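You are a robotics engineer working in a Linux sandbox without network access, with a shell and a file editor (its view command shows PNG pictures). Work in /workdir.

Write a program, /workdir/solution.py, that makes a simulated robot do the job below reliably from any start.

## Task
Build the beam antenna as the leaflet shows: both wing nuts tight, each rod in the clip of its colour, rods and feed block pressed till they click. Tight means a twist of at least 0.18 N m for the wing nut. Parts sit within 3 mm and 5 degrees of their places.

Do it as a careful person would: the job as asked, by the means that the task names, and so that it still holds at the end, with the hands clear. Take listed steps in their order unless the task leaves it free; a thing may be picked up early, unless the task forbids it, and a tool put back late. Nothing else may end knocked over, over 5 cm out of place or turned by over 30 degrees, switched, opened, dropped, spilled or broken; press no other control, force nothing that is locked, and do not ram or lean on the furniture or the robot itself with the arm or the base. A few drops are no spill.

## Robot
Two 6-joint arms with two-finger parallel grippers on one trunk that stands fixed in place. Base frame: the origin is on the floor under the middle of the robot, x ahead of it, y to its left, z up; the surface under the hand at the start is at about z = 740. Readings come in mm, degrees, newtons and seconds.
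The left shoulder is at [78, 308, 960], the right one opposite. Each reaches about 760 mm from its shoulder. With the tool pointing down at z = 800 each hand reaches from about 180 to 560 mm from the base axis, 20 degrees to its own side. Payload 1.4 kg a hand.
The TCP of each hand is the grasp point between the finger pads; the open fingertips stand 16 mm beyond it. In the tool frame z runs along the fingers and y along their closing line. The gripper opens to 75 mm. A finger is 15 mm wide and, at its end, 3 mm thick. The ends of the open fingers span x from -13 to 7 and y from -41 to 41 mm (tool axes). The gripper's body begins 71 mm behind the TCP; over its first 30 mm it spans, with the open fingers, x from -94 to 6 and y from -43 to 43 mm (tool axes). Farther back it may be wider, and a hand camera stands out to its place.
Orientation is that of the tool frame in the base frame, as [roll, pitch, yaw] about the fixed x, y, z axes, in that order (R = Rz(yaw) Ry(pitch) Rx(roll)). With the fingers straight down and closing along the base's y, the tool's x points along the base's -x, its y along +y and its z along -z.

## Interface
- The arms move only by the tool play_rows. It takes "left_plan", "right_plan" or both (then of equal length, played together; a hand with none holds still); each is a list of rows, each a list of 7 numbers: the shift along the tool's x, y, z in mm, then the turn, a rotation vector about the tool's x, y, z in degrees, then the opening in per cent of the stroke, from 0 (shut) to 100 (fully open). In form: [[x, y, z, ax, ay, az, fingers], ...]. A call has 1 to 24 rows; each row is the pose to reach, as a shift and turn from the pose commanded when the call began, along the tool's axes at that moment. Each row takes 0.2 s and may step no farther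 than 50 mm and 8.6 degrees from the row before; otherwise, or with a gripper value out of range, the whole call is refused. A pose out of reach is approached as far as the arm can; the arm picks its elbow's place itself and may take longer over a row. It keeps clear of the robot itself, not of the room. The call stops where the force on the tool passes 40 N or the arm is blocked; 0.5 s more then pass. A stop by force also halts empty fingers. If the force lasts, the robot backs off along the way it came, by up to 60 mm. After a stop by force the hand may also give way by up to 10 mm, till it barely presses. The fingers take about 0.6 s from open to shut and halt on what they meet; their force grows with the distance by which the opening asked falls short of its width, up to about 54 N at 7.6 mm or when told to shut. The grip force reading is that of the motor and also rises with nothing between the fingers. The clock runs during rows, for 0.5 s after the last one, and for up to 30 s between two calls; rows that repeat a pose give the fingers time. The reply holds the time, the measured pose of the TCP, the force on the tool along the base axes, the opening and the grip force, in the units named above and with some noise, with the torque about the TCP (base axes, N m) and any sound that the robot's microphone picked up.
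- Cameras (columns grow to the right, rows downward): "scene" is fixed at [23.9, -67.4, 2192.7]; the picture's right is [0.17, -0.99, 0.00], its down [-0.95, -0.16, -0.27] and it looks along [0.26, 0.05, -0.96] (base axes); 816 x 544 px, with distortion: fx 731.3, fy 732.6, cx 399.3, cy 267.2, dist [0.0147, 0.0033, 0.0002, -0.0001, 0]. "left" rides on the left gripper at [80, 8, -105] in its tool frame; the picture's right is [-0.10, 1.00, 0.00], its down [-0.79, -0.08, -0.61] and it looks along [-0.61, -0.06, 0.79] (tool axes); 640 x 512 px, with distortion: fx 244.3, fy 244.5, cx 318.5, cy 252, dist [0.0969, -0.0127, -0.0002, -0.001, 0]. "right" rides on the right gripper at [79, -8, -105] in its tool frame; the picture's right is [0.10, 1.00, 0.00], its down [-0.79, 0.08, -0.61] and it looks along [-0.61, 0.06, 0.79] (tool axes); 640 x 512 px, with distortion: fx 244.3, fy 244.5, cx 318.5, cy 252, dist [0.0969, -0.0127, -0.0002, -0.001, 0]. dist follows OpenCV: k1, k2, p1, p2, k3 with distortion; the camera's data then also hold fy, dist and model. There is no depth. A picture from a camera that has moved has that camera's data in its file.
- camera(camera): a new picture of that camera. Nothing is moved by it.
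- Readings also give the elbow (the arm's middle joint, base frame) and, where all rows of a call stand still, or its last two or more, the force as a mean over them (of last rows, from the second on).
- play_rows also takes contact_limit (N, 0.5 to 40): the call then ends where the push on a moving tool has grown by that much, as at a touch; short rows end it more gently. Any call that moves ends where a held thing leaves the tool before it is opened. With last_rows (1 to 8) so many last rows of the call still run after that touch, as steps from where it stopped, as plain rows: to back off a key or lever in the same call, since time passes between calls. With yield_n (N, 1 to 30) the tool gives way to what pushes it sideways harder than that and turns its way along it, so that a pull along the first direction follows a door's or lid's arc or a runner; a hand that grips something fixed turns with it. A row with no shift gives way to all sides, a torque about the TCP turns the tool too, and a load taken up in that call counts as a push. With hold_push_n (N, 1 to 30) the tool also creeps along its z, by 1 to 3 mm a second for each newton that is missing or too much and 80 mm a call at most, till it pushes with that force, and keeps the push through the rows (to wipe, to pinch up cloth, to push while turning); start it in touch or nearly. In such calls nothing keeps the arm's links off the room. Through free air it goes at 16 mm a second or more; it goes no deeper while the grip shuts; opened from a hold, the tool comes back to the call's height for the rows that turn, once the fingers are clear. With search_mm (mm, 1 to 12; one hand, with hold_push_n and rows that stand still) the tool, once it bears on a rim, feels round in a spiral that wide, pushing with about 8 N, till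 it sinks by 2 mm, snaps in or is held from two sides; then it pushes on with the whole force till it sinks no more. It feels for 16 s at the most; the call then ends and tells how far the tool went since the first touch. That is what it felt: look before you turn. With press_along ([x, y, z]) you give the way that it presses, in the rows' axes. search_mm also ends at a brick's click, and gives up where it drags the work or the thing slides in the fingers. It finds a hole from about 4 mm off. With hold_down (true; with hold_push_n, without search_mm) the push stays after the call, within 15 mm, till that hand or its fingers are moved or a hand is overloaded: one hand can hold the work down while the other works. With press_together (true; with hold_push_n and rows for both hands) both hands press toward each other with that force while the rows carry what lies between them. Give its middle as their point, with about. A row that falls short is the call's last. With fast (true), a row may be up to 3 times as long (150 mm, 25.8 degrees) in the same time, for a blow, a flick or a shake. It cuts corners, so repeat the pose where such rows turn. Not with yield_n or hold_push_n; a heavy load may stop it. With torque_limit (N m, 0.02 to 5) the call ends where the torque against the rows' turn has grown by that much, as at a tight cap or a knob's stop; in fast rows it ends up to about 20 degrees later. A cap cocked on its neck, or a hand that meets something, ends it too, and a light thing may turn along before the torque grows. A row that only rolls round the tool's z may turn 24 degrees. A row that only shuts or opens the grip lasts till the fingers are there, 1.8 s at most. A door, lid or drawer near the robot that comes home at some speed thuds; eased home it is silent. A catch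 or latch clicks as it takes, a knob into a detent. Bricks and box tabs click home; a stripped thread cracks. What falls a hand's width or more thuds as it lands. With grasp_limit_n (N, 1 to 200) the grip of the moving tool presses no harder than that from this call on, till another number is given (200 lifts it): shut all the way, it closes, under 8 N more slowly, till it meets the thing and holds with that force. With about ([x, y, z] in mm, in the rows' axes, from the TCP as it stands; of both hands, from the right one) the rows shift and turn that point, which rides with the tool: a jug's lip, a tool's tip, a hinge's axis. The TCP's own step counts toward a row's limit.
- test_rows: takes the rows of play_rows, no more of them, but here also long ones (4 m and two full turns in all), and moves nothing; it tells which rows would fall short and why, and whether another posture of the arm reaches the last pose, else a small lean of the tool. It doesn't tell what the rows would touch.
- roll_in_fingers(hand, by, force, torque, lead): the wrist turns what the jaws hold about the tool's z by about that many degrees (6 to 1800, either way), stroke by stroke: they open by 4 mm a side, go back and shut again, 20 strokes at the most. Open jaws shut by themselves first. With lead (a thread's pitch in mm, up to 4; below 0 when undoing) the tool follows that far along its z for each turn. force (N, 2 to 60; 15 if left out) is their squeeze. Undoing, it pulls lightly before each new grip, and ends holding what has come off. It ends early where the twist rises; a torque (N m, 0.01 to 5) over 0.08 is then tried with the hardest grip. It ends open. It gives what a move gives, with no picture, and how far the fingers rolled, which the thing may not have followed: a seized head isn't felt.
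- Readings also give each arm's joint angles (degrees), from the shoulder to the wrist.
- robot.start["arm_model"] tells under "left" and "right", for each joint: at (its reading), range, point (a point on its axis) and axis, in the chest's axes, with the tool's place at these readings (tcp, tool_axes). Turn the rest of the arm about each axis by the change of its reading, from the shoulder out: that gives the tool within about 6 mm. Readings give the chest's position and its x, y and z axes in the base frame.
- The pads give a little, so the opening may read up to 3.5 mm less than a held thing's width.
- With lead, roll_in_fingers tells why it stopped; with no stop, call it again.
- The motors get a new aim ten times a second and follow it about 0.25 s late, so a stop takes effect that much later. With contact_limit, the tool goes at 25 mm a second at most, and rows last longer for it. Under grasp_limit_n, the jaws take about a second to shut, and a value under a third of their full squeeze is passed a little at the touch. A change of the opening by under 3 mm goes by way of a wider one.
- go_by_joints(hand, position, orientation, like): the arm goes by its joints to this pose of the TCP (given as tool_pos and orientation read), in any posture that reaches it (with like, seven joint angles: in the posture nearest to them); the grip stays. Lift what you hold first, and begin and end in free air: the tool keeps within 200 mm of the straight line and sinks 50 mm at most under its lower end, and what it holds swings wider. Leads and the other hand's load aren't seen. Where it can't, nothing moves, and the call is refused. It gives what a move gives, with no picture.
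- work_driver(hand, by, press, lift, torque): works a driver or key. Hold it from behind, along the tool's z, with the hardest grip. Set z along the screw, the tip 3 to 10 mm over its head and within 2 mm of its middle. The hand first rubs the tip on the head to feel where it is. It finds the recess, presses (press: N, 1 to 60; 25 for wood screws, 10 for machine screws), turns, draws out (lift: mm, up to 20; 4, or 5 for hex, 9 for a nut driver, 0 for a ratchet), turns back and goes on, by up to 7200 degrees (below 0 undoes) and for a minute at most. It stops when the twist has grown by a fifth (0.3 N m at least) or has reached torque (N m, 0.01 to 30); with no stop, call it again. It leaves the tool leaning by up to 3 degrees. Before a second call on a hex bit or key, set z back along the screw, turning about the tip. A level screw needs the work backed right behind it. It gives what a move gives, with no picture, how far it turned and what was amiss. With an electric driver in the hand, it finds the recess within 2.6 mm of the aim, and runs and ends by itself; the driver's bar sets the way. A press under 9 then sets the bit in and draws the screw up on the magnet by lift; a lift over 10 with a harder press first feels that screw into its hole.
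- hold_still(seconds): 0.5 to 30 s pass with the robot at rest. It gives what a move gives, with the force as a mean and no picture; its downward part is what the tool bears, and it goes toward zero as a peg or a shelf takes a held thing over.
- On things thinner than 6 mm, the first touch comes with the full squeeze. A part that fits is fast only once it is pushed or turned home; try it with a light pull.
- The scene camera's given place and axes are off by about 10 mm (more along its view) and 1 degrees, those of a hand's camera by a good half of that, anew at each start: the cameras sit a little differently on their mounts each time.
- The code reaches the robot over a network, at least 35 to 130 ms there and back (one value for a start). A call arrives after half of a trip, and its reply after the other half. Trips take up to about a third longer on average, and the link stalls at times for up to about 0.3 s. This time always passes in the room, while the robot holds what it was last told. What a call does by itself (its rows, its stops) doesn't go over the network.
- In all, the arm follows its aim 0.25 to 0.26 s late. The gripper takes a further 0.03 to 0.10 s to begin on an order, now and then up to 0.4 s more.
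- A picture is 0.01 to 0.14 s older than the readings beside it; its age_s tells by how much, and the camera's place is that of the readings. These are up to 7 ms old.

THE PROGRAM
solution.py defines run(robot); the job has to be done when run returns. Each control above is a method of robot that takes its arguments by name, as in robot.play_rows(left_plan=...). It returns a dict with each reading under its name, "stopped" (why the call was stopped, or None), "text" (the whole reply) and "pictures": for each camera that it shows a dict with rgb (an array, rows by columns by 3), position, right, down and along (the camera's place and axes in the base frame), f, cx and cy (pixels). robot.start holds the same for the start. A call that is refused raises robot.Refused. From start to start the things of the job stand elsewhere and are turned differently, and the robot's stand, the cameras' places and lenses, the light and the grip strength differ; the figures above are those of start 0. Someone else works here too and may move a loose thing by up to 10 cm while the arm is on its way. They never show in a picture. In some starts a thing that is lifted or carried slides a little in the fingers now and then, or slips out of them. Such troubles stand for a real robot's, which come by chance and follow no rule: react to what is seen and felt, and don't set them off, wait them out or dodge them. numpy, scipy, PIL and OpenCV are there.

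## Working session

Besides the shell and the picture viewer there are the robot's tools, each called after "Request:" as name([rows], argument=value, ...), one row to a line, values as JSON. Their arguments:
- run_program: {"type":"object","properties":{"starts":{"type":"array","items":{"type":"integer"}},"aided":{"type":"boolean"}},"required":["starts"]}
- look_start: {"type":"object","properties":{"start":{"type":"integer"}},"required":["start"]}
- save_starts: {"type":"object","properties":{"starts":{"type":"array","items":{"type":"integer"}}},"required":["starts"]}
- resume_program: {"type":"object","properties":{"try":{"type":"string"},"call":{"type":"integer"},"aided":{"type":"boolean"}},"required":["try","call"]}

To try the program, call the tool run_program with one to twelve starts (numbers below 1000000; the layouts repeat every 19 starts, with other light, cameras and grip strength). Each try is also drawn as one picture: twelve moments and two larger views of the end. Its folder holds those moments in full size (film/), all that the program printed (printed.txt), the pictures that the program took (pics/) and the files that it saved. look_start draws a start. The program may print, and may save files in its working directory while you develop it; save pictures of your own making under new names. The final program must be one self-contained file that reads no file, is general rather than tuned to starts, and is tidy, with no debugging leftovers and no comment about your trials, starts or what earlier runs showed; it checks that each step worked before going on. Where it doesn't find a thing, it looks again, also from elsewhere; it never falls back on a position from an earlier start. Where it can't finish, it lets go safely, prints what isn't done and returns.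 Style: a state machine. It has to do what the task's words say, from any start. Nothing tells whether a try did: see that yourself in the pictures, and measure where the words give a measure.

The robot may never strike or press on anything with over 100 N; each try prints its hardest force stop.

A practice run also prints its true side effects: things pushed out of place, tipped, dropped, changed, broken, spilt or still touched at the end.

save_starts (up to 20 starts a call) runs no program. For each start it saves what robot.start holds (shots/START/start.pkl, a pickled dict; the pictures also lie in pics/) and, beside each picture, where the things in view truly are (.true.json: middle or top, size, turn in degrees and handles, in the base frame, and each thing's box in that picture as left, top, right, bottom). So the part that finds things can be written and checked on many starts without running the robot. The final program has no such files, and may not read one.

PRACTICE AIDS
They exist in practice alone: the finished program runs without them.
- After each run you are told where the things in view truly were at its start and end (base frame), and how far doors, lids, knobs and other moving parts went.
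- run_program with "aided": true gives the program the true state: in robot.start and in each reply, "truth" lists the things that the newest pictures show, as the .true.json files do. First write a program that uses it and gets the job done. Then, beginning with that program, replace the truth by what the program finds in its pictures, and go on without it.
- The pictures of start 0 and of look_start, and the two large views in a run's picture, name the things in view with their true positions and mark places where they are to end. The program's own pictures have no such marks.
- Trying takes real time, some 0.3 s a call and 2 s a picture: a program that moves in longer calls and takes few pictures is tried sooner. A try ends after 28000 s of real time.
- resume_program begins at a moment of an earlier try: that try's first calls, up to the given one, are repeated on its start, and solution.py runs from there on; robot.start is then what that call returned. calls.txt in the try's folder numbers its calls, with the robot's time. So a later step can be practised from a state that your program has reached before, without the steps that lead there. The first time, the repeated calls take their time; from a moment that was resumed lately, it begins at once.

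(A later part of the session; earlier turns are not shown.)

```bash
cd /workdir; cat src/i_job.py
```

```text
# ---------------------------------------------------------------------------- the job

RIMS = {"rod": 8.6, "feed": 7.2, "bracket": STUD_TOP - BOOM_TOP}
FEELING = (0, 0, 0, 0.6, 0.8, 1, 1.2, 1.4, 1.6, 1.8, 2, 2.2)
PITCH, AMPLE_TWIST = 1.05, 0.42


class State(enum.Enum):
    LOCATE = "find the board"
    SURVEY = "look over the bench"
    SEEK = "look for a missing part"
    CHOOSE = "choose the next move"
    PICK = "take hold of a part"
    LIFT = "lift it"
    CARRY = "carry it"
    PUT_DOWN = "put it down for a better grip"
    INSERT = "set it in its place"
    PRESS = "press it home"
    START_NUT = "start a nut on its stud"
    TIGHTEN = "turn the nut by one stroke"
    INSPECT = "check the finished antenna"
    RECOVER = "get clear after a mishap"
    FINISH = "let go and draw back"
    DONE = "done"


def at_rest(name, pose):
    """A seen pose made exact if the part plainly stands or lies flat, and the doubt about it."""
    kind = kind_of(name)
    core = carry(pose, CORES[kind])
    for down in (-Z, X, -X) if kind in ("rod", "feed") else (-Z,):
        down = pose[:3, :3] @ down
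        level = turn(angle(down, -Z) * unit(cross(down, -Z)), core) @ pose
        flat = angle(down, -Z) < 6.5 and (kind != "rod" or abs(angle(pose[:3, 1], Z) - 90) < 3)
        if flat and abs(laid(kind, level)[2, 3] - level[2, 3]) < 1.6:
            return laid(kind, level), spread(1.2, 1.2, 0.2, 0.6, 0.6, 2)
    return pose, spread(1.2, 1.2, 0.8, 2.5, 2.5, 2)


def gap(A, B):
    """How far two poses are apart, a degree counting like a millimetre."""
    off = difference(A, B)
    return norm(off[:3]) + norm(off[3:])


def aligned(held, grasp, share):
    """A part's pose in the tool frame once the closing fingers have centred it, and turned it by this share."""
    line, point = held[:3, :3] @ grasp[:3, 1], carry(held @ grasp, (0, 0, 12))
    return shift(0, -point[1], 0) @ turn(share * angle(line, Y) * unit(cross(line, Y)), point) @ held


def turning(pose, degrees, axis):
    """The poses of a hand that turns a nut clockwise by each of these angles."""
    return np.array([shift(0, 0, -PITCH * a / 360) @ turn(-a * Z, axis) @ pose for a in degrees])


def stroke_length(arm, tool, axis, opening, obstacles):
    """How far the hand can turn a nut from this pose."""
    angles = np.arange(0, 216, 5)
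    tools = turning(tool, angles, axis)
    joints = arm.solve(tools)
    free = (arm.chain.room(joints) > 4) & (arm.room(shift(0, 0, RISE) @ tools) > 1)
    free[1:] &= abs(np.diff(joints, axis=0)).max(1) < 30
    count = np.argmin(np.r_[free, False])
    if count:
        free[:count:2] = obstacles.clearance(tools[:count:2], hand_balls(round(opening))) > 1
    return 5 * (np.argmin(np.r_[free, False]) - 1)


class Builder:
    """The state machine. Each state is a method that does one step, checks it, and names the next state."""

    def __init__(self, robot):
        self.robot, self.bench = robot, Bench()
        self.arms = [Arm(robot, side, self.bench) for side in ("left", "right")]
        self.grasps = {kind: Grasps(kind, self.arms) for kind in RESTS}
        self.arm, self.name = self.arms[0], None
        self.route = self.plan = self.goal = self.origin = self.grip_doubt = self.threading = None
        self.doubts, self.hints, self.views, self.avoided = {}, {}, [], []
        self.aside, self.taps = np.zeros(6), 0
        self.counts, self.shunned = collections.Counter(), collections.defaultdict(list)
        self.problem, self.inspected = None, False

    def run(self, state=State.LOCATE):
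        while state is not State.DONE:
            note("STATE", state, self)
            try:
                state = getattr(self, state.name.lower())()
            except Exception as trouble:
                note("TROUBLE", trouble)
                self.problem = f"{trouble} (step: {state.value})"
                if state in (State.PICK, State.LIFT):
                    self.shunned[self.name].append(self.plan)
                elif self.arm.load and self.goal is not None:
                    self.avoided.append(self.goal)
                last_resort = State.DONE if state is State.FINISH else State.FINISH
                state = State.RECOVER if self.again("trouble", 30) else last_resort
        if self.todo:
            print(f"Not done: {', '.join(self.todo)}. Last problem: {self.problem}.")
        else:
            print("The antenna is built.")

    # ------------------------------------------------------------------ helpers

    @property
    def todo(self):
        return [name for name in ORDER if name not in self.bench.mounted]

    def again(self, what, most):
        """Counts one more try at something, and tells whether that is still within bounds."""
        self.counts[what] += 1
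        return self.counts[what] <= most

    def use(self, arm):
        """Changes over to this arm. Its aim is given anew, since a stop of the other arm resets it too."""
        if arm is not self.arm:
            self.arm.park()
            self.arm, arm.aim_known = arm, False

    def give_up(self, problem):
        self.problem = problem
        return State.FINISH

    def lose(self, name, near):
        """Forgets where a part is, but for the point near which it was last."""
        note("LOST", name, near)
        self.bench.loose.pop(name, None)
        self.hints[name], self.threading = np.array([*near[:2], MAT]), None
        return State.SEEK

    def scan(self, target, height, swing=0, second=False):
        """Takes a picture of a point with the nearer hand, or with the other one if it can."""
        arms = sorted(self.arms, key=lambda arm: norm(arm.base - target) - 60 * (arm is self.arm), reverse=second)
        for arm in arms:
            near = norm(arm.base - target) < (700 if second else 1000)
            if near and (joints := arm.viewpoint(target, height, swing)) is not None:
                self.use(arm)
                arm.transit(joints, 10)
                self.views = self.views[-17:] + [arm.look()]
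                return self.views[-1]
        return None

    def recognise_parts(self, area, least=None, fallen=None):
        """Enters the missing parts that the latest pictures show. Gives the spots that deserve a closer look.

        A part that may have fallen is also looked for on top of the boom.
        """
        missing = [name for name in self.todo if name not in self.bench.loose]
        found, doubtful = find_parts(self.views, missing, self.bench, area)
        if fallen in missing and not (fallen in found and found[fallen].sure):
            seen = find_fallen(self.views, fallen, self.bench, area, self.bench.boom @ seats(fallen))
            if seen.score > max(0.45, found[fallen].score if fallen in found else 0):
                found[fallen] = seen
        for name, seen in found.items():
            note("seen", name, seen.score, seen.margin, carry(seen.pose, shape_of(name).middle), angle(seen.pose[:3, 2], Z))
            if seen.sure or least and seen.score > least:
                self.bench.loose[name], self.doubts[name] = at_rest(name, seen.pose)
            else:
                self.hints[name] = seen.pose[:3, 3]
        return doubtful

    def follow(self, name, view, play=(0.5, 0.5, 0.1, 0.3, 0.3, 1)):
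        """Finds a loose part anew near its known pose. Tells whether it is still there."""
        shape, pose, others = shape_of(name), self.bench.loose[name], self.bench.things(name)
        doubt = self.doubts[name] + spread(*play)
        near, found, remaining = refine(shape, pose, view, doubt, others)
        wide = 4 * doubt + spread(4, 4, 0.3, 1, 1, 6)
        moved, score = search(shape, pose, view, wide, others, 1 if found > 0.7 else 6)
        note("follow", name, found, score, difference(near, pose), difference(moved, pose))
        if score > found + 0.08:
            near, found, remaining = refine(shape, moved, view, doubt + spread(2, 2, 0, 0, 0, 2), others)
        if found > 0.45:
            self.bench.loose[name], self.doubts[name] = near, remaining
        return found > 0.45

    def exposure(self, tool):
        """How much of the part at hand the camera would see with the tool at this pose."""
        eye, name = (tool @ self.arm.calibration.mount)[:3, 3], self.name
        return exposure(shape_of(name), self.bench.loose[name], eye, self.bench.things(name))

    def lookout(self, tool):
        """The lowest pose over this one from which the camera has a good view of the part at hand."""
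        heights = np.array([0, 25, 50, 80])
        poses = np.array([shift(0, 0, height) @ tool for height in heights])
        merits = np.minimum([self.exposure(pose) for pose in poses], 0.8) - heights / 400
        return poses[np.argmax(merits * (self.arm.room(poses) > 0))]

    def watch_load(self, view):
        """Measures how the part sits in the fingers. Gives how far it has slid, or raises Trouble if it is gone."""
        arm, shape, held = self.arm, shape_of(self.name), self.arm.load[1]
        view = arm.close_up(view)
        kept, found, _ = refine(shape, held, view, self.grip_doubt)
        slid, score = search(shape, held, view, spread(4, 0.4, 4, 0.7, 8, 0.7), starts=2 if found > 0.7 else 8)
        if score < 0.5:
            swung = search(shape, held, view, spread(9, 1, 9, 4, 30, 4), starts=40)
            slid, score = max((slid, score), swung, key=lambda result: result[1])
        note("load", found, score, arm.opening, difference(kept, held), difference(slid, held))
        if arm.opening < 0.7 or max(found, score) < 0.3 and arm.opening < max(1.5, self.plan.width - 4):
            arm.load = None
            raise Trouble(f"the {self.name} slipped out of the fingers")
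        if score > max(found + 0.07 + 0.01 * gap(slid @ shift(shape.middle), held @ shift(shape.middle)), 0.45):
            kept, _, self.grip_doubt = refine(shape, slid, view, spread(2, 0.3, 2, 0.5, 4, 0.5))
        arm.load = self.name, kept
        return gap(kept @ shift(shape.middle), held @ shift(shape.middle))

    def over_seat(self, height, aside):
        """The tool's pose that puts the held part at this height over its seat, and this far aside."""
        return shift(0, 0, height) @ nudge(self.bench.boom @ self.goal, aside) @ inverse(self.arm.load[1])

    def miss(self):
        """How far a new picture shows the held part to be from its seat."""
        self.arm.look(learn=False)
        return difference(self.arm.pose @ self.arm.load[1], self.bench.boom @ self.goal)

    def lower(self, rim, depth):
        """Lowers the held part toward its seat. Gives how far off it ends, or None if it needs carrying anew.

        Each time the aim allows for how far the part has missed so far; later aims also feel round the place.
        """
        arm, self.taps = self.arm, self.taps + 1
        if self.taps > 12:
            self.avoided += [self.goal] * 4
            self.shunned[self.name].append(self.plan)
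            arm.aim_known = False
            return None
        feel = np.array([np.cos(2.4 * self.taps), np.sin(2.4 * self.taps), 0, 0, 0, 0]) * FEELING[self.taps - 1]
        if self.taps == 1 and self.watch_load(arm.look()) > 6:
            return None
        arm.slide(self.over_seat(rim + 8, self.aside + feel), 0.2, rest=2)
        if self.watch_load(arm.look()) > 6:
            return None
        arm.slide(self.over_seat(depth, self.aside + feel), 0.07, via=[self.over_seat(rim + 3, self.aside + feel)])
        off = self.miss()
        note("tap", self.taps, self.aside[[0, 1, 5]], feel[:2], off, arm.force, arm.clicked)
        self.aside = np.clip(self.aside - 0.55 * (off - feel) * [1, 1, 0, 0, 0, 1], -4, 4)
        return off

    def offset(self, name, seat, view):
        """How far a picture shows a part to be from a pose in the boom's frame. None if it is not there."""
        shape, pose = shape_of(name), self.bench.boom @ seat
        others = [(shape_of(key), self.bench.boom @ place) for key, place in self.bench.mounted.items() if key != name]
        seen, found = search(shape, pose, view, spread(0.7, 0.7, 3, 2, 2, 2), [(BOOM, self.bench.boom), *others], 4)
        note("offset", name, found, difference(seen, pose))
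        return difference(seen, pose) if found > 0.45 else None

    # ------------------------------------------------------------------ states

    def locate(self):
        start, views = self.robot.start, []
        for camera, picture in start["pictures"].items():
            views.append(View(picture))
            if camera != "scene":
                hide_hand(views[-1], read_pose(start, camera), start[camera + "_grip_width"], 14)
        stand = find_stand(views)
        for arm in self.arms:
            arm.calibration = Calibration(arm.chain, stand, arm.mount)
            arm.study_fingers([start["pictures"][arm.side]], arm.opening)
            arm.look(start["pictures"][arm.side])
        for arm in sorted(self.arms, key=lambda arm: -arm.sign * start[arm.side + "_tool_pos"][1]):
            arm.jump(arm.parking)
        return State.SURVEY

    def survey(self):
        """Looks over the whole bench with both hands, which also teaches each where it truly is."""
        middle, swing = np.mean([arm.base[1] for arm in self.arms]), (0, 40, -40)[self.counts["survey"] % 3]
        if not self.again("survey", 5):
            return self.give_up("a part could not be found")
        self.views = []
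        for arm in self.arms:
            self.use(arm)
            rows = [y for y in (400, 240, 80, -80, -240, -400) if (y - middle) * arm.sign > 0][::arm.sign]
            for x, opening, row in ((-150, 45, rows), (70, 10, rows[::-1])):
                pictures = []
                for y in row:
                    if (joints := arm.viewpoint(np.array([x, y, MAT]), 885, swing)) is not None:
                        arm.transit(joints, opening)
                        pictures.append(arm.picture())
                        if y == row[-1] and self.counts["survey"] == 1:
                            arm.study_fingers(pictures, arm.opening)
                        self.views.append(arm.look(pictures[-1]))
        if not all(arm.calibration.sights for arm in self.arms):
            self.problem = "the work board could not be found"
            return State.SURVEY
        self.bench.leaflet = find_leaflet([view for view in self.views if view.found > 0.52])
        doubtful = self.recognise_parts(AREA, fallen=self.name)
        for name in self.todo:
            if name not in self.bench.loose and name not in self.hints and doubtful:
                self.hints[name] = doubtful.pop(0)
        return State.SEEK

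    def seek(self):
        """Looks closely where a missing part may be, then round that place, then everywhere."""
        missing = [name for name in self.todo if name not in self.bench.loose]
        hinted = [name for name in missing if name in self.hints]
        if not hinted:
            needed = missing and (missing[0] == self.todo[0] or self.counts["survey"] < 2)
< truncated lines 299-420 >
...remaining = starts[0], 4 * doubt
        elif found < 0.4:
            return False
        if not max(1, plan.width - 4) < arm.opening < plan.width + 1.5 + skew / 2:
            return False
        axes = np.kron(np.eye(2), view.tool[:3, :3])
        arm.load, self.grip_doubt = (self.name, inverse(view.tool) @ pose), axes.T @ remaining @ axes
        return True

    def lift(self):
        """Lifts the part, unless it only needs pressing home, or has clicked in and would take the boom along."""
        arm, name, boom = self.arm, self.name, self.bench.boom
        self.goal, self.avoided, self.counts["carry"] = None, [], 0
        seat = min(seats(name), key=lambda seat: gap(boom @ seat, self.origin))
        if kind_of(name) != "nut" and gap(boom @ seat, self.origin) < 18 and self.again(("repress", name), 2):
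            self.goal, self.taps, self.aside, arm.clicked = seat, 0, np.zeros(6), False
            return State.PRESS
        if self.counts["click", name] and self.origin[2, 3] > BOOM_TOP - 5:
            return self.give_up(f"the {name} has clicked in, but does not sit right")
        arm.lift_out()
        return State.CARRY

    def carry(self):
        arm, name = self.arm, self.name
        self.watch_load(arm.look())
        held = arm.load[1]
        if self.again("carry", 10):
            impatience = 0.4 + 0.6 * self.counts["put down", name]
            cost, goal, mounting = self.route.destination(arm, held, self.origin, impatience, self.avoided)
        else:
            cost, goal, mounting = self.route.anywhere(arm, held, self.origin, self.avoided)
        if cost == np.inf:
            self.shunned[name].append(self.plan)
            goal, mounting = self.origin, False
        self.goal, self.taps = inverse(self.bench.boom) @ goal if mounting else goal, 0
        self.aside = np.r_[0.8 * unit((goal[:3, 3] - arm.base)[:2]), 0, 0, 0, 0]
        arm.hover(goal @ inverse(held), RISE + 4)
        return State.PUT_DOWN if not mounting else State.START_NUT if kind_of(name) == "nut" else State.INSERT

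    def put_down(self):
        arm, name = self.arm, self.name
        if self.watch_load(arm.look()) > 6:
            return State.CARRY
        held = arm.load[1]
        tool = self.goal @ inverse(held)
        arm.slide(shift(0, 0, 6) @ tool, 0.25, rest=0)
        arm.slide(shift(0, 0, -1.5) @ tool, 0.1)
        note("put", difference(arm.pose, tool), arm.force)
        pose = arm.pose @ held
        arm.let_go(min(STROKE, max(arm.opening, 3) + SPARE_OPENING))
        self.counts["early" if self.route.early else "put down", name] += 1
        self.bench.loose[name], self.doubts[name] = settled(kind_of(name), pose), spread(2, 2, 0.2, 0.6, 0.6, 3)
        self.draw_back()
        return State.CHOOSE if self.follow(name, arm.look()) else self.lose(name, pose[:3, 3])

    def insert(self):
        arm, name, kind = self.arm, self.name, kind_of(self.name)
        if not self.again(("insert", name), 50):
            return self.give_up(f"the {name} would not go into its place")
        rim, arm.clicked = RIMS[kind], False
        if (off := self.lower(rim, -4 if kind == "bracket" else 0.5)) is None:
            return State.CARRY
        if off[2] > rim - 2.2 and norm(off[:2]) < 1.5 and kind != "bracket":
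            arm.press(arm.pose, 6, arm.load[1][:3, 3])
            off = self.miss()
            note("pushed", off, arm.force, arm.clicked)
        return State.PRESS if arm.clicked or off[2] < (3 if kind == "bracket" else rim - 2.2) else State.INSERT

    def press(self):
        arm, name, kind = self.arm, self.name, kind_of(self.name)
        point, off = arm.load[1][:3, 3], difference(arm.pose @ arm.load[1], self.bench.boom @ self.goal)
        tool = self.over_seat(0, off.clip(-1, 1) * [1, 1, 0, 0, 0, 0])
        for force in (3,) if kind == "bracket" else (5, 9, 13, 17, 22):
            clicked = arm.clicked
            arm.press(tool, force, point)
            note("press", force, difference(arm.pose @ shift(point), tool @ shift(point)), arm.force, arm.clicked)
            if clicked or arm.clicked and force > 8:
                break
        arm.press(tool, 0, point)
        if kind != "bracket" and not arm.clicked:
            off = self.offset(name, self.goal, arm.look(learn=False))
            if off is not None and off[2] > 3.5:
                return State.INSERT
        arm.let_go(arm.opening + SPARE_OPENING)
        self.bench.mount(name, self.goal)
        self.counts["click", name] += arm.clicked
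        arm.back_off()
        off = self.offset(name, self.goal, arm.look())
        if off is not None and abs(off[2]) < 2 and (arm.clicked or kind == "bracket" or abs(off[2]) < 0.8):
            return State.CHOOSE
        if off is None and arm.clicked:
            return State.CHOOSE
        return self.unseat(name, self.goal, off)

    def unseat(self, name, seat, off):
        """Notes that a part is this far off its seat, or, with None, that it is gone from there."""
        self.bench.mount(name, None)
        if off is None:
            return self.lose(name, seat[:3, 3])
        self.bench.loose[name], self.doubts[name] = nudge(self.bench.boom @ seat, off), spread(1, 1, 1, 2, 2, 2)
        return State.CHOOSE

    def start_nut(self):
        arm, name = self.arm, self.name
        if not self.again(("insert", name), 50):
            return self.give_up(f"the {name} would not start on its stud")
        if (off := self.lower(0, -3.5)) is None:
            return State.CARRY
        if off[2] > 4 or norm(off[:2]) > 1.3 + FEELING[self.taps - 1] / 2 + 0.3 * self.counts["false start", name]:
            return State.START_NUT
        seat = self.bench.boom @ self.goal
        tool, axis = seat @ inverse(arm.load[1]), seat[:3, 3]
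        run = max(30, stroke_length(arm, tool, axis, arm.opening + SPARE_OPENING, self.route.now))
        first = min(40, run // 2)
        self.twist(shift(0, 0, -3) @ tool, axis, first)
        tool = turning(tool, [first], axis)[0]
        note("started", run, difference(arm.pose, tool), arm.force, arm.torque)
        if not self.holds_fast(tool):
            self.counts["false start", name] += 1
            arm.slide(shift(0, 0, RISE) @ tool, 0.2, rest=2)
            return State.CARRY
        self.twist(shift(0, 0, -1) @ tool, axis, run - first)
        self.bench.loose[name], self.threading = turning(seat, [run], axis)[0], name
        arm.let_go(arm.opening + SPARE_OPENING)
        return State.TIGHTEN

    def holds_fast(self, tool):
        """Tries with a light pull, up and to both sides, whether the held nut has caught the thread."""
        arm, places = self.arm, []
        arm.slide(shift(0, 0, 4) @ tool, 0.1, rest=0)
        for side in (7, -7):
            arm.slide(shift(side, 0, 4) @ tool, 0.15)
            places.append((arm.pose @ arm.load[1])[0, 3])
            note("tug", difference(arm.pose, tool), arm.force)
        if places[0] - places[1] > 8:
            return False
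        arm.slide(shift(0, 0, -1) @ tool, 0.1, via=[shift(0, 0, 4) @ tool])
        return True

    def twist(self, tool, axis, run):
        """Turns the held nut clockwise. Tells whether the twist rose before the end of the stroke."""
        path = self.arm.solve(turning(tool, np.r_[2, np.linspace(6, run - 3, run // 8 + 1), run], axis))
        self.arm.aim_known = False
        try:
            self.arm.play(path + self.arm.lead(path), torque_limit=0.25)
        except Trouble:
            return True
        return False

    def wring(self, axis):
        """Turns the held nut on in small steps. Tells whether the twist became ample."""
        arm = self.arm
        for tool in turning(arm.pose, range(6, 55, 6), axis):
            joints = arm.solve(tool)
            if arm.chain.room(joints)[0] < -1:
                break
            arm.play([joints[0] + arm.lead(joints)[0]] * 3)
            twist = arm.torque[2] + cross(arm.pose[:3, 3] - axis, arm.force)[2] / 1000
            note("wring", twist, difference(arm.pose, tool), arm.force)
            if twist > AMPLE_TWIST:
                return True
        return False

    def best_stroke(self, nut):
        """The arm, grasp, and length of the next stroke."""
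        grasps, obstacles, best = self.grasps["nut"], self.bench.obstacles(self.name), (0, None, None, 0)
        costs = grasps.reach(nut[None])[:, 0]
        costs += grasps.crowding(nut, np.isfinite(costs).any(0) & (abs(grasps.angles) <= 50), obstacles, (RISE,))
        for a, k in np.argwhere(costs < 3.5):
            arm = self.arms[a]
            run = stroke_length(arm, nut @ grasps.poses[k], nut[:3, 3], grasps.widths[k] + SPARE_OPENING, obstacles)
            ease = (1 if arm is self.arm else 0.7) * (1 - tilts(grasps.poses[k]) / 200)
            score = run * ease / (1 + 0.15 * costs[a, k])
            best = max(best, (score, arm, k, run), key=lambda option: option[0])
        return best[1:]

    def tighten(self):
        name, bench, grasps = self.name, self.bench, self.grasps["nut"]
        if not self.again(("stroke", name), 70):
            return self.give_up(f"the {name} would not get tight")
        arm, k, run = self.best_stroke(bench.loose[name])
        if arm is None:
            return self.give_up(f"no hand can turn the {name}")
        if norm((self.arm.pose - bench.loose[name])[:3, 3]) < 35:
            self.arm.rise(RISE - 4, 0.5)
        self.use(arm)
        grasp, opening = grasps.poses[k], grasps.widths[k] + SPARE_OPENING
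        expected = bench.loose[name]
        arm.hover(expected @ grasp, RISE - 4, opening)
        if not self.follow_nut(arm.look()):
            if not self.find_nut():
                return self.lose(name, expected[:3, 3])
            if gap(bench.loose[name], expected) > 12:
                return State.TIGHTEN
            self.use(arm)
            arm.hover(bench.loose[name] @ grasp, RISE - 4, opening)
            arm.look()
        nut = bench.loose[name]
        tool, axis = nut @ grasp, nut[:3, 3]
        if angle(nut[:3, 0], expected[:3, 0]) > 3.5:
            planned, run = run, stroke_length(arm, tool, axis, opening, bench.obstacles(name))
            if run < max(10, planned / 2):
                return State.TIGHTEN
        arm.slide(tool, 0.3, rest=0)
        arm.settle(tool, 1.3, 2, (0, 0, 12))
        note("stroke", arm.side, run, grasps.angles[k], difference(tool, arm.pose))
        arm.grip(0)
        tight = False
        if abs(arm.opening + 1 - grasps.widths[k]) < 3.5:
            before = arm.pose
            tight = self.twist(shift(0, 0, -0.7) @ tool, axis, run) and self.wring(axis)
            turned = (heading(before[:3, 1]) - heading(arm.pose[:3, 1]) + 30) % 360 - 30
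            note("turned", turned, tight, arm.reply["stopped"], arm.force, arm.torque)
            bench.loose[name] = turning(nut, [turned], axis)[0]
        arm.let_go(opening)
        if not tight:
            return State.TIGHTEN
        arm.rise()
        if not self.follow_nut(arm.look()) and not self.find_nut():
            return self.lose(name, axis)
        seat = inverse(bench.boom) @ bench.loose[name]
        if seat[2, 3] > NUT_SEAT + 2.2:
            self.problem = f"the {name} jams above its seat"
            return State.TIGHTEN if self.again(("jam", name), 2) else State.FINISH
        bench.mount(name, seat)
        self.threading = None
        return State.CHOOSE

    def follow_nut(self, view):
        """Finds how high the nut sits on its stud and how it is turned. Tells whether it is there."""
        name, bench = self.name, self.bench
        nut = bench.loose[name]
        nut = shift(*carry(bench.boom, seats(name)[0][:3, 3])[:2], nut[2, 3]) @ turn(heading(nut[:3, 0]) * Z)
        shape, others = SHAPES["nut"], bench.things(name)
        seen, found = search(shape, nut, view, spread(0.4, 0.4, 0.4, 0.3, 0.3, 6), others)
        note("nut", found, seen[2, 3], difference(seen, nut))
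        if found < 0.55:
            other, score = search(shape, nut, view, spread(0.4, 0.4, 1.5, 0.3, 0.3, 50), others, 16)
            note("nut?", score, other[2, 3], difference(other, nut))
            seen, found = (other, score) if score > found + 0.06 else (seen, found)
        if found > 0.44:
            bench.loose[name] = shift(*nut[:2, 3], seen[2, 3]) @ turn(heading(seen[:3, 0]) * Z)
        return found > 0.44

    def find_nut(self):
        """Looks for the nut on its stud from several sides."""
        for swing in (0, 50, -50):
            if (view := self.scan(self.bench.loose[self.name][:3, 3], 860, swing)) and self.follow_nut(view):
                return True
        return False

    def inspect(self):
        """Looks at every part once more, from other sides if need be. One that is off its seat is taken up again."""
        bench, view = self.bench, None
        for name, seat in sorted(bench.mounted.items(), key=lambda item: item[1][1, 3]):
            offsets = []
            for swing in (None, 0, 50, -50):
                view = view if swing is None else self.scan(seat[:3, 3], 880, swing)
                near = view and norm((view.tool - seat)[:2, 3]) < 130
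                if near and (off := self.offset(name, seat, view)) is not None:
                    offsets.append(off)
                    if norm(off[:3]) < 2 and norm(off[3:]) < 4.5:
                        break
            else:
                off = np.median(offsets, axis=0) if offsets else None
                if off is None or kind_of(name) in ("rod", "feed") and off[2] > 1.5:
                    self.problem = f"the {name} is not in its place"
                    return self.unseat(name, seat, off)
        self.inspected = True
        return State.FINISH

    def recover(self):
        arm, name = self.arm, self.name
        if arm.load and arm.opening < self.plan.width - 4:
            arm.load = None
        if arm.load:
            arm.lift_out()
            return State.CARRY
        near = arm.pose[:3, 3]
        if arm.pose[2, 3] < 850:
            arm.grip(min(STROKE, max(arm.asked, arm.opening + SPARE_OPENING * (arm.asked < 1))))
            arm.back_off()
        if self.threading:
            return State.TIGHTEN
        if name in self.todo and name not in self.bench.loose and name not in self.hints:
            return self.lose(name, near)
        return State.CHOOSE if self.counts["survey"] else State.SURVEY

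    def finish(self):
        """Sets a held part down, if possible where it lay, and parks both arms."""
        arm = self.arm
        if arm.load:
            if gap(arm.pose, tool := self.origin @ inverse(arm.load[1])) > 3:
                with contextlib.suppress(Trouble):
                    arm.approach(shift(0, 0, 8) @ tool)
                arm.touch_down()
            arm.let_go(min(STROKE, arm.opening + SPARE_OPENING))
            arm.back_off()
        for arm in self.arms:
            arm.park()
        return State.DONE


def run(robot):
    Builder(robot).run()
```

```bash
cd /workdir; sed -n 295,425p src/i_job.py
```

```text
        missing = [name for name in self.todo if name not in self.bench.loose]
        hinted = [name for name in missing if name in self.hints]
        if not hinted:
            needed = missing and (missing[0] == self.todo[0] or self.counts["survey"] < 2)
            return State.SURVEY if needed else State.CHOOSE
        name, near = hinted[0], self.hints[hinted[0]]
        if not self.again(("seek", name), 12):
            return self.give_up(f"the {name} could not be found")
        area = np.clip([near[:2] - 150, near[:2] + 150], *AREA)
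        round_about = [(-70, 70, 0, False), (70, 70, -30, False), (70, -70, 0, False), (-70, -70, 30, False)]
        for height, least, fallen, looks in (
                (865, None, None, [(0, 0, 0, False), (0, 0, 55, False)]),
                (865, None, name, round_about),
                (835, 0.5, name, [(0, 0, -55, False), (0, 0, 20, False), (0, 0, 0, True)])):
            for x, y, swing, second in looks:
                target = (near if x else self.hints[name]) + [x, y, 0]
                above = max(0, target[2] - MAT - 15)
                self.scan(np.array([*np.clip(target[:2], *AREA), MAT + above]), height + above, swing, second)
            self.recognise_parts(area, least, fallen if self.name else None)
            if name in self.bench.loose:
                break
        self.hints = {key: spot for key, spot in self.hints.items() if key != name and key not in self.bench.loose}
        return State.SEEK

    def choose(self):
        """Plans the next pick: the next part, or one that would get out of reach or is in the way."""
        bench, todo = self.bench, self.todo
        self.views = []
        if not todo:
            return State.FINISH if self.inspected else State.INSPECT
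        if todo[0] not in bench.loose:
            return State.SEEK
        for k, name in enumerate(todo[1:], 1):
            if name in bench.loose and self.endangered(name, todo[0]) and self.counts["early", name] < 2:
                if self.take_on(name, todo[:k]):
                    return State.PICK
        if self.take_on(todo[0]):
            return State.PICK
        ends = bench.loose[todo[0]], bench.boom @ seats(todo[0])[0]
        for name in sorted(bench.loose, key=lambda name: norm((bench.loose[name] - ends[0])[:3, 3]))[1:]:
            pose = bench.loose.pop(name)
            helps = self.take_on(todo[0])
            bench.loose[name] = pose
            if helps and self.take_on(name, todo[:todo.index(name)], pose):
                return State.PICK
        if self.again(("stuck", todo[0]), 2):
            return self.lose(todo[0], ends[0][:3, 3])
        return self.give_up(f"the {todo[0]} lies where no hand can get at it")

    def endangered(self, name, first):
        """Whether a part is hard to get at, or will be once another one is on the boom."""
        bench, grasps, pose = self.bench, self.grasps[kind_of(name)], self.bench.loose[name]
        if bench.mounted and norm((pose - bench.boom @ seats(first)[0])[:2, 3]) > 280:
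            return False
        later = bench.obstacles(name, upcoming(bench, [first]))
        cost = np.inf if covered(name, pose, later, SKY) else grasps.gripping(pose, later).min()
        return cost > 2 or cost > 0.8 and cost > grasps.gripping(pose, bench.obstacles(name)).min() + 0.8

    def take_on(self, name, coming=(), away_from=None):
        """Makes a part the one at hand and plans its route. Tells whether it can be picked up."""
        self.route = Route(self.grasps[kind_of(name)], self.bench, name, self.shunned[name], coming, away_from)
        self.name, self.plan = name, self.route.pick()
        note("plan", self.name, self.plan.cost, self.plan.arm and self.plan.arm.side, self.plan.width, self.plan.opening, self.route.early, self.plan.arm and tilts(self.bench.loose[self.name] @ self.plan.before))
        return self.plan.cost < np.inf

    def pick(self):
        arm, plan, name, bench = self.plan.arm, self.plan, self.name, self.bench
        if not self.again(("pick", name), 20):
            return self.give_up(f"the {name} could not be brought to its place")
        self.use(arm)
        planned = bench.loose[name]
        ready = planned @ plan.before @ shift(0, 0, -BACK_OFF)
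        lookout = self.lookout(ready)
        arm.approach(lookout, plan.opening)
        if not self.follow(name, arm.look()):
            self.shunned[name].append(plan)
            return self.lose(name, planned[:3, 3])
        self.origin, goal = bench.loose[name], bench.loose[name] @ plan.before
        off = difference(goal, planned @ plan.before)
        expected, strain = arm.strain(np.array([planned @ plan.before, goal]))
        if norm(off[:3]) > 4 or norm(off[3:]) > 8 or strain > expected + 0.4 and self.again(("replan", name), 4):
            return State.CHOOSE
        if gap(lookout, ready) > 1:
            arm.slide(ready, rest=2)
            arm.look()
        arm.slide(goal @ shift(0, 0, -19), 0.3, rest=0)
        arm.settle(goal @ shift(0, 0, -19), 1.5, 2, height=3)
        arm.slide(goal, 0.2, rest=0)
        off = arm.settle(goal, 1.0, 5, (0, 0, 12), 1.2)
        note("at grasp", off, arm.force)
        if norm(off[:3]) < 4:
            arm.grip(0, 4)
            if self.measure_grip(arm.look(learn=False)):
                del bench.loose[name]
                return State.LIFT
        self.shunned[name].append(plan)
        arm.let_go(plan.opening)
        self.draw_back()
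        arm.aim_known = False
        return State.CHOOSE if self.follow(name, arm.look(), (2, 2, 0.5, 3, 3, 6)) else self.lose(name, planned[:3, 3])

    def draw_back(self):
        """Takes the open hand off a loose part, to where its camera sees that part."""
        self.arm.back_off()
        if gap(lookout := self.lookout(self.arm.pose), self.arm.pose) > 1:
            self.arm.slide(lookout, rest=2)

    def measure_grip(self, view):
        """Finds how the part sits in the fingers that have just closed on it. Tells whether they hold it."""
        arm, plan, shape = self.arm, self.plan, shape_of(self.name)
        skew = angle(plan.before[:3, 1], plan.after[:3, 1])
        hide_hand(view, view.tool, arm.opening, 1)
        doubt = self.doubts[self.name] + spread(0.3, 0.5, 0.3, 1.5, 1, 1.5, axes=view.tool)
        doubt += spread(1, 0.5, 1, 4, 5, 4, axes=view.tool) * (skew / 15) ** 2
        starts = [view.tool @ aligned(inverse(view.tool) @ self.origin, plan.after, share)
                  for share in ((1, 0.7, 0.35, 0) if skew > 4 else (1,))]
        others = self.bench.things(self.name)
        fits = [refine(shape, start, view, doubt, others) for start in starts]
        pose, found, remaining = max(fits, key=lambda result: result[1])
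        wide = spread(3, 1, 3, 5, 10, 5, axes=view.tool)
        moved, score = search(shape, pose, view, wide, others, 1 if found > 0.65 else 12)
        note("grip", arm.opening, found, score, difference(pose, self.origin), difference(moved, pose))
        if score > found + 0.1:
            pose, found, remaining = refine(shape, moved, view, 4 * doubt, others)
        if self.exposure(view.tool) < 0.5:
            pose, remaining = starts[0], 4 * doubt
        elif found < 0.4:
            return False
        if not max(1, plan.width - 4) < arm.opening < plan.width + 1.5 + skew / 2:
            return False
        axes = np.kron(np.eye(2), view.tool[:3, :3])
```

```bash
cd /workdir; cat src/h_route.py
```

```text
# ---------------------------------------------------------------------------- grips and routes

ORDER = ["bracket", "nut 1", "nut 2", "black", "white", "feed", "brown", "red", "orange", "yellow", "green", "blue"]
NUT_SEAT, SOCKET_FLOOR = 791.0, 24.6
GRIP_ANGLES = wrap(np.arange(0, 360, 10))
SPARE_OPENING, LEAN_COST = 12.0, 0.35


def seats(name):
    """The poses in the boom's frame in which a part is in its place; for a nut, set on its stud."""
    if kind_of(name) == "nut":
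        return np.array([shift(0, STUDS[int(name[-1]) - 1], STUD_TOP) @ turn(yaw * Z) for yaw in range(0, 360, 15)])
    y, z = {"bracket": (np.mean(STUDS), 0), "feed": (CLIPS["white"], SOCKET_FLOOR)}.get(name) or (CLIPS[name], 0)
    return np.array([shift(0, y, BOOM_TOP + z) @ turn(yaw * Z) for yaw in (90, -90)])


@dataclasses.dataclass
class Grip:
    """A way to hold a part, which may be turned about the closing line."""
    closing: np.ndarray
    point: tuple
    in_tool: tuple
    width: float
    floor: float
    angles: list
    risk: float = 0.0
    mounting_risk: float = 0.0
    lean: int = 0

    def pose(self, degrees, side=1):
        """The tool's pose in the part's frame, with the fingertips kept above the floor height."""
        along = turn(degrees * self.closing)[:3, :3] @ -Z
        T = frame(cross(side * self.closing, along), along, self.point) @ shift(-np.array(self.in_tool, float))
        lowest = carry(T, np.vstack(finger_rings(self.width, 1)[:2]))[:, 2].min()
        return T @ shift(0, 0, -max(0, self.floor - lowest) / -along[2]) if abs(degrees) <= 55 else T


ANY, UPRIGHT, UP_OR_DOWN = [(0, 180)], [(0, 50)], [(0, 50), (130, 180)]
GRIPS = {
    "rod": [Grip(X, (0, 0, 15.8), (0, 0, 10), 20, 9.5, UP_OR_DOWN),
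            Grip(Y, (0, 0, 15.8), (11, 0, 11), 28, 4, ANY, 0.3, 0.9, 1),
            Grip(Y, (0, 0, 15.8), (1, 0, 20.3), 28, 0, ANY, 0.6, 0.9, 1),
            Grip(Y, (0, 0, 15.8), (-10, 0, 16), 28, 0, ANY, 0.6, 0.9, 1)],
    "feed": [Grip(X, (0, 0, 15), (0, 0, 11), 20, 8.5, ANY, 0, 0, 1),
             Grip(Y, (0, 0, 15), (0, 0, 12), 30, 8.5, ANY, 0.05, 0.05, 1)],
    "nut": [Grip(X, (0, 0, 15), (0, 0, 12), 31.6, 9, ANY, 0, 0, 2),
            Grip(Y, (0, 0, 6), (0.5, 0, 13), 12, 2.2, UP_OR_DOWN, 0.3, 0.3)],
    "bracket": [Grip(X, (0, 0, 9), (0, 0, 12), 18.5, 5.2, UPRIGHT),
                Grip(Y, (0, 0, 6), (0, 0, 11), 35.8, 1.7, ANY, 0.2, 0.2, 8)]}

# Holds that only serve to fetch a part: the axes that the closing line may have, the point held, the width there,
# the range of that point's z in the tool frame, how far askew the fingers may close, and the risk.
FETCHES = {
    "rod": [(X, (0, 0, 15.8), 20, (9, 16), 18, 0), (Y, (0, 0, 15.8), 28, (12, 20), 12, 0.5),
            *((X + Z, (0, y, 15.8), 6, (9, 13), 18, abs(y) / 120) for y in (-52, -30, 30, 52))],
    "feed": [(X, (0, 0, 15), 20, (8, 16), 25, 0), (Y, (0, 0, 15), 30, (8, 16), 22, 0)],
    "nut": [(X, (0, 0, 15), 31.6, (10, 15), 22, 0), (Y, (0, 0, 6), 12, (11, 15), 42, 0),
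            *((Y, (x, 0, 15), 2.6, (9, 14), 42, 0.4) for x in (-13, 13)),
            *((Z, (0, y, 4.55), 9.1, (12, 14.5), 28, 0.4) for y in (-4, 4))],
    "bracket": [(X, (0, 0, 9), 18.5, (11, 14), 18, 0), (Y, (0, 0, 6), 35.8, (9, 14), 20, 0.1),
                *((Z, (x, y, 2.1), 4.2, (7, 13), 25, 0.5) for x in (-22, 22) for y in (-9, 9))]}


@dataclasses.dataclass
class Pick:
    """How to pick a part up: the tool's pose in the part's frame before the fingers close, and after."""
    cost: float
    arm: Arm = None
    before: np.ndarray = None
    after: np.ndarray = None
    width: float = 0.0
    opening: float = 0.0


def tilts(tools):
    return np.degrees(np.arccos(np.clip(-tools[..., 2, 2], -1, 1)))


def posture_costs(arm, tools):
    """A cost for rows of tool poses that grows as they lean over and as the joints near their limits."""
    body = hand_balls(40)[hand_balls(40)[:, 3] > 10]
    usable = tilts(tools) < 58
    usable[usable] = (tools[usable][:, 2, :3] @ body[:, :3].T + tools[usable][:, 2, 3:] - body[:, 3]).min(1) > TABLE
    costs = np.full(len(tools), np.inf, np.float32)
    costs[usable] = arm.strain(tools[usable]) + (tilts(tools[usable]) / 70) ** 2
    return costs


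def tightness(tools, opening, obstacles, rises):
    """A cost for tool poses, and the ways to and from them, that grows as the hand comes near other things.

    It is infinite where the closing fingers would take hold of something else too.
    """
    balls, closed = hand_balls(round(opening)), hand_balls(max(0, round(opening - SPARE_OPENING)))
    tips, rest = balls[balls[:, 2] > 0], balls[balls[:, 2] <= 0]
    gaps = np.minimum(obstacles.clearance(tools, tips) + 2, obstacles.clearance(tools, rest))
    gaps *= obstacles.clearance(tools, closed[abs(closed[:, 2]) < 10], False) > 0
    for moved in (tools @ shift(0, 0, -14), tools @ shift(0, 0, -BACK_OFF), *(shift(0, 0, z) @ tools for z in rises)):
        if (free := gaps > 0).any():
            gaps[free] = np.minimum(gaps[free], obstacles.clearance(moved[free], balls))
    return np.where(gaps > 0, 0.15 * np.maximum(0, 6 - gaps) + 1.2 * np.maximum(0, 2 - gaps), np.inf)


def span(shape, grasps):
    """For rows of tool poses in a part's frame: the opening at which the fingers just pass the part."""
    points = (thinned(shape.cloud, 2.5) - grasps[:, None, :3, 3]) @ grasps[:, :3, :3]
    back = np.interp(points[..., 2], *np.array(FINGER)[::-1, [0, 2]].T)
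    between = (points[..., 2] < 17.5) & (points[..., 0] < 7.5) & (points[..., 0] > back - 1.5)
    return 2 * (abs(points[..., 1]) * between).max(1)


class Grasps:
    """All grasps of one kind of part, and what each costs at each place where the part may be put down."""

    def __init__(self, kind, arms):
        self.kind, self.arms = kind, arms
        rows = list(itertools.product(GRIPS[kind], (1, -1), GRIP_ANGLES))
        self.grips, self.angles = [grip for grip, _, _ in rows], np.array([a for _, _, a in rows])
        self.poses = np.array([grip.pose(a, side) for grip, side, a in rows])
        self.widths = np.array([grip.width for grip in self.grips])
        self.mounting_risks = np.array([grip.mounting_risk for grip in self.grips])
        longest = Obstacles([SHAPES["black" if kind == "rod" else kind].cloud])
        self.risks = np.array([
            grip.risk if any(low <= abs(a) <= high for low, high in grip.angles)
            and longest.clearance(T, hand_balls(round(grip.width + 6)), False)[0] > -0.5 else np.inf
            for (grip, _, a), T in zip(rows, self.poses)], np.float32)
        self.places = self.table = None

    def reach(self, poses):
        """For each arm, pose of the part and grasp: the cost of the posture and of the grip."""
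        usable = np.isfinite(self.risks)
        costs = np.full((len(self.arms), len(poses), len(self.poses)), np.inf, np.float32)
        tools = (poses[:, None] @ self.poses[usable]).reshape(-1, 4, 4)
        for cost, arm in zip(costs, self.arms):
            cost[:, usable] = posture_costs(arm, tools).reshape(len(poses), -1)
        return costs + self.risks

    def staging(self):
        """Places on the bare mat where the part may be put down, and the costs of all grasps there."""
        if self.table is None:
            rests = [laid(self.kind, rest @ shift(-CORES[self.kind])) for rest in RESTS[self.kind][:2]]
            draws = np.random.default_rng(0).uniform((-178, -310, 0), (125, 310, 360), (7000, 3))
            places = np.array([shift(x, y, 0) @ turn(yaw * Z) @ rests[k % 3 == 0]
                               for k, (x, y, yaw) in enumerate(draws)])
            fixture = Obstacles([FIXTURE.cloud])
            self.places = places[fixture.clearance(places, coarse_balls(model(self.kind)), False) > 4][:2200]
            self.table = np.concatenate([self.reach(some) for some in np.array_split(self.places, 22)], axis=1)
        return self.places, self.table

    def crowding(self, pose, wanted, obstacles, rises):
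        """A cost for each wanted grasp of the part at this pose that grows as the hand comes near other things."""
        costs = np.full(len(self.poses), np.inf, np.float32)
        for width in np.unique(self.widths[wanted]):
            some = wanted & (self.widths == width)
            costs[some] = tightness(pose @ self.poses[some], width + SPARE_OPENING, obstacles, rises)
        return costs

    def gripping(self, pose, obstacles):
        """For each arm and grasp, the cost of picking the part up where it lies."""
        costs = self.reach(pose[None])[:, 0]
        return costs + self.crowding(pose, np.isfinite(costs).any(0), obstacles, (RISE,))

    def leaned(self, costs):
        """The costs of putting the part down, given that it may be let go leaning, and then falls flat."""
        families = costs.reshape(*costs.shape[:-1], -1, len(GRIP_ANGLES))
        limits = np.array([grip.lean for grip in self.grips[::len(GRIP_ANGLES)]])[:, None]
        least = families
        for step in range(-limits.max(), limits.max() + 1):
            extra = np.where(abs(step) <= limits, LEAN_COST * abs(step), np.inf).astype(np.float32)
            least = np.minimum(least, np.roll(families, step, -1) + extra)
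        return least.reshape(costs.shape)

    def like(self, grasp):
        """Which of the grasps hold the part nearly as this one does."""
        point = shift(carry(grasp, (0, 0, 12)))
        off = differences(np.linalg.inv(self.poses) @ point, (inverse(grasp) @ point)[None])
        return (np.linalg.norm(off[:, :3], axis=1) < 7) & (np.linalg.norm(off[:, 3:], axis=1) < 11)

    def fetch(self, pose, obstacles, seed=0):
        """The best of many holds that may be askew, for a part that no proper grasp can get at."""
        random, best, count = np.random.default_rng(seed), Pick(np.inf), 2500
        for arm, (axes, point, width, depths, limit, risk) in itertools.product(self.arms, FETCHES[self.kind]):
            angles = np.c_[random.normal(heading(pose[:3, 3] - arm.base), 35, count), random.uniform(-57, 10, count),
                           random.uniform(-160, 160, count)]
            before = np.tile(np.eye(4), (count, 1, 1))
            before[:, :3, :3] = pose[:3, :3].T @ Rotation.from_euler("ZYZ", angles, True).as_matrix() @ DOWN[:3, :3]
            depth = random.uniform(*depths, count)
            before[:, :3, 3] = point - before[:, :3, 2] * depth[:, None]
            line = before[:, :3, 1]
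            skew = np.degrees(np.arccos((line * unit(line * axes)).sum(1).clip(-1, 1)))
            costs = risk + (skew / limit) ** 2 + 0.6 * (depth - depths[0]) / np.ptp(depths)
            costs = np.where(skew < limit, costs, np.inf)
            costs[skew < limit] += posture_costs(arm, pose @ before[skew < limit])
            some = [k for k in np.argsort(costs)[:220] if costs[k] < best.cost]
            if not some:
                continue
            before, line, costs, skew = before[some], line[some], costs[some], skew[some]
            after = np.array([turn(a * unit(cross(y, unit(y * axes))), np.array(point)) @ T
                              for a, y, T in zip(skew, line, before)])
            costs[span(model(self.kind), after) > width + 1.5] = np.inf
            openings = 4 * np.ceil((np.maximum(span(model(self.kind), before), width) + 7) / 4)
            for opening in np.unique(openings[np.isfinite(costs)]):
                alike = (openings == opening) & np.isfinite(costs)
                costs[alike] += tightness(pose @ before[alike], opening, obstacles, (RISE,))
            if costs[k := costs.argmin()] < best.cost:
                best = Pick(costs[k], arm, before[k], after[k], width, openings[k])
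        return best


def coarse_balls(shape):
    points = thinned(shape.cloud, 14)
    return np.c_[points, np.full(len(points), 5.0)]


def covered(name, pose, obstacles, height):
    """Whether something is in the way of lifting this part straight up by this much."""
    return obstacles.shortfall(pose, part_balls(name, np.eye(4)), [height * Z]) > 0.5


def dislike(poses, avoided):
    """For rows of poses: near how many of the avoided ones each is."""
    return sum(np.linalg.norm(poses[:, :3, 3] - pose[:3, 3], axis=1) < 40 for pose in avoided)


def tipped(kind, flats, lean):
    """For rows of poses of a part that lies flat: the poses with this lean from which it would fall into them."""
    hull, poses = model(kind).hull, flats @ lean
    corners = hull[(poses[:, 2, :3] @ hull.T).argmin(1)]
    poses[:, :2, 3] += np.einsum("nij,nj->ni", (flats - poses)[:, :2, :3], corners)
    poses[:, 2, 3] = MAT - (poses[:, 2, :3] * corners).sum(1)
    return poses


def settled(kind, pose):
    """How a part will most likely lie once it is let go at this pose."""
    ways = [way @ turn(half * Z) for _, _, way in other_ways(kind, pose) for half in (0, 180)]
    flat = min(ways, key=lambda way: norm(rotvec(way @ inverse(pose))))
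    start = tipped(kind, flat[None], turn(rotvec(inverse(flat) @ pose)))[0]
    return laid(kind, shift(pose[:3, 3] - start[:3, 3]) @ flat)


def upcoming(bench, names):
    """The shapes and poses that these parts will have on the boom."""
    return [(shape_of(name), bench.boom @ seats(name)[0]) for name in names]


class Route:
    """The cheapest way to get one part to its place, if need be by putting it down and gripping it anew.

    If other parts are to be mounted before it, the route begins by putting it down where it stays within reach.
    Shunned picks have failed before, so grasps like theirs cost more all along the route.
    """

    HOP = 1.0

    def __init__(self, grasps, bench, name, shunned, coming=(), away_from=None):
        self.grasps, self.bench, self.name, self.early, self.away_from = grasps, bench, name, bool(coming), away_from
        self.now = bench.obstacles(name)
        self.later = bench.obstacles(name, upcoming(bench, coming)) if coming else self.now
        self.seats = bench.boom @ seats(name)
        costs = self.turnable(grasps.reach(self.seats))
        for k, seat in enumerate(self.seats):
            wanted = np.isfinite(costs[:, k]).any(0) & (abs(grasps.angles) <= 50)
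            costs[:, k] += grasps.crowding(seat, wanted, self.later, (14, RISE))
        self.failures, self.distrust = len(shunned), np.zeros(costs[:, 0].shape, np.float32)
        for failed in shunned:
            self.distrust[grasps.arms.index(failed.arm)] += 0.7 * grasps.like(failed.before)
        self.finish = (costs.min(1) + grasps.mounting_risks + self.distrust).astype(np.float32)
        self.places = None

    def turnable(self, costs):
        """The costs at each seat, along the second axis, allowing for the first turn that a nut is given."""
        return np.maximum.reduce([np.roll(costs, k, 1) for k in range(5 if kind_of(self.name) == "nut" else 1)])

    def stage(self):
        """Finds the free places for putting the part down."""
        if self.places is None:
            places, table = self.grasps.staging()
            balls = coarse_balls(shape_of(self.name))
            gaps = np.min([self.later.clearance(shift(0, 0, z) @ places, balls, False) for z in (0, 16, 32)], axis=0)
            costs = 0.015 * (Obstacles.FAR - gaps)
            neighbours = [(pose, 90, 0.5) for name, pose in self.bench.loose.items() if name != self.name]
            for pose, radius, cost in neighbours + [(self.away_from, 220, 3)] * (self.away_from is not None):
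                costs += cost * np.maximum(0, 1 - np.linalg.norm(places[:, :2, 3] - pose[:2, 3], axis=1) / radius)
            free = (gaps > 4) & np.isfinite(table).any((0, 2))
            self.places, self.checked = places[free], np.zeros(free.sum(), bool)
            self.table, self.rents = table[:, free], costs[free].astype(np.float32)
            self.putting = self.grasps.leaned(self.table)
            self.appraise()

    def appraise(self):
        """Works out what remains to be done from each place, and from each arm and grasp by way of a put-down."""
        holding = self.finish
        for _ in range(3):
            self.lying = (self.table + holding[:, None]).min((0, 2), initial=np.inf) + self.rents + self.HOP
            self.onward = (self.putting + self.lying[:, None]).min(1, initial=np.inf) + self.distrust
            holding = np.minimum(self.finish, self.onward)

    def holds_good(self, place):
        """Whether the crowding at all places on the way on from this one was known; if not, it now is at one more."""
        for _ in range(3):
            if not self.checked[place]:
                wanted = np.isfinite(self.table[:, place]).any(0)
                self.table[:, place] += self.grasps.crowding(self.places[place], wanted, self.later, (RISE,))
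                self.putting[:, place], self.checked[place] = self.grasps.leaned(self.table[:, place]), True
                self.appraise()
                return False
            costs = self.table[:, place] + np.minimum(self.finish, self.onward)
            arm, grasp = np.unravel_index(costs.argmin(), costs.shape)
            if self.finish[arm, grasp] <= self.onward[arm, grasp]:
                break
            place = (self.putting[arm, :, grasp] + self.lying).argmin()
        return True

    def pick(self):
        """The start of the best route from where the part lies."""
        pose, grasps = self.bench.loose[self.name], self.grasps
        if covered(self.name, pose, self.now, 9):
            return Pick(np.inf)
        start = grasps.gripping(pose, self.now)
        costs = start + (np.inf if self.early or self.away_from is not None else self.finish)
        if np.isfinite(start).any() and costs.min() > start.min() + self.HOP + 0.3:
            self.stage()
            for _ in range(150 if len(self.places) else 0):
                round_about = start + self.onward
                arm, grasp = np.unravel_index(round_about.argmin(), start.shape)
                if round_about.min() >= costs.min():
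                    break
                if self.holds_good((self.putting[arm, :, grasp] + self.lying).argmin()):
                    costs = np.minimum(costs, round_about)
                    break
        arm, k = np.unravel_index(costs.argmin(), costs.shape)
        best = Pick(float(costs.min()), grasps.arms[arm], grasps.poses[k], grasps.poses[k], grasps.widths[k],
                    grasps.widths[k] + SPARE_OPENING)
        for seed in range(4 * ((start + self.distrust).min() > 1.5 or best.cost > 12)):
            fetch = grasps.fetch(pose, self.now, 4 * self.failures + seed)
            fetch.cost += self.HOP + 1.2
            if (best := min(best, fetch, key=lambda pick: pick.cost)).cost < 5:
                break
        return best

    def destination(self, arm, held, lay, impatience, avoided=()):
        """The best place for the part that this arm holds: its cost, the part's pose, and whether that is its seat."""
        kind, grasp, opening = self.grasps.kind, inverse(held), max(arm.opening + 1, 4) + SPARE_OPENING - 2
        like, best = self.grasps.like(grasp), (np.inf, None, False)
        if like.any() and not self.early and self.away_from is None:
            costs = self.turnable(posture_costs(arm, self.seats @ grasp)[None])[0] + dislike(self.seats, avoided)
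            costs[costs < 9] += tightness(self.seats[costs < 9] @ grasp, opening, self.now, (14, RISE))
            risk = (self.grasps.risks + self.grasps.mounting_risks)[like].min()
            best = costs.min() + risk - impatience, self.seats[costs.argmin()], True
        if best[0] > self.HOP + 0.3:
            self.stage()
            limit = max([0, *(grip.lean for grip in itertools.compress(self.grasps.grips, like))])
            steps, halves = np.array(list(itertools.product(range(-limit, limit + 1), (0, 180)))).T
            poses = np.array([tipped(kind, self.places @ turn(half * Z), turn(10 * step * grasp[:3, 1]))
                              for step, half in zip(steps, halves)])
            costs = np.array([posture_costs(arm, some @ grasp) for some in poses])
            costs += LEAN_COST * abs(steps[:, None]) + dislike(self.places, avoided)
            for _ in range(300 if len(self.places) else 0):
                way, place = np.unravel_index((costs + self.lying).argmin(), costs.shape)
                if (cost := costs[way, place] + self.lying[place]) >= best[0]:
                    break
                pose = poses[way, place]
                cost += tightness((pose @ grasp)[None], opening, self.now, (RISE,))[0]
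                if cost >= best[0] or self.holds_good(place):
                    costs[way, place], best = np.inf, min(best, (cost, pose, False), key=lambda option: option[0])
        if best[0] > 4:
            best = min(best, self.anywhere(arm, held, lay, avoided), key=lambda option: option[0])
        note("destination", best[0], best[2], None if best[1] is None else best[1][:3, 3])
        return best

    def anywhere(self, arm, held, lay, avoided):
        """The best free place to let the part go much as it lay, for a hold that suits no better way to lie."""
        kind, grasp, best = self.grasps.kind, inverse(held), (np.inf, None, False)
        opening, balls = max(arm.opening + 1, 4) + SPARE_OPENING - 2, coarse_balls(shape_of(self.name))
        level = laid(kind, shift(-carry(lay, CORES[kind])) @ lay)
        fingers = carry(level @ grasp, np.vstack(finger_rings(opening, 1) + finger_rings(opening, -1)))
        level = shift(0, 0, max(0, MAT + 2.5 - fingers[:, 2].min())) @ level
        draws = np.random.default_rng(0).uniform((-160, -290, 0), (110, 290, 360), (2500, 3))
        poses = np.array([shift(x, y, 0) @ turn(yaw * Z) @ level for x, y, yaw in draws])
        costs = posture_costs(arm, poses @ grasp) + dislike(poses, avoided)
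        poses, costs = poses[costs < 3], costs[costs < 3]
        gaps = np.min([self.later.clearance(shift(0, 0, z) @ poses, balls, False) for z in (0, 16, 32)], axis=0)
        costs += np.where(gaps > 6, 0.1 * (Obstacles.FAR - gaps), np.inf)
        self.stage()
        onward = np.minimum(self.finish, self.onward)
        for k in np.argsort(costs)[:min(40, np.isfinite(costs).sum())]:
            cost = costs[k] + tightness((poses[k] @ grasp)[None], opening, self.now, (RISE,))[0] + self.HOP + 1
            if cost < best[0]:
                cost += min(15, (self.grasps.gripping(settled(kind, poses[k]), self.later) + onward).min())
                best = min(best, (cost, poses[k], False), key=lambda option: option[0])
        return best
```

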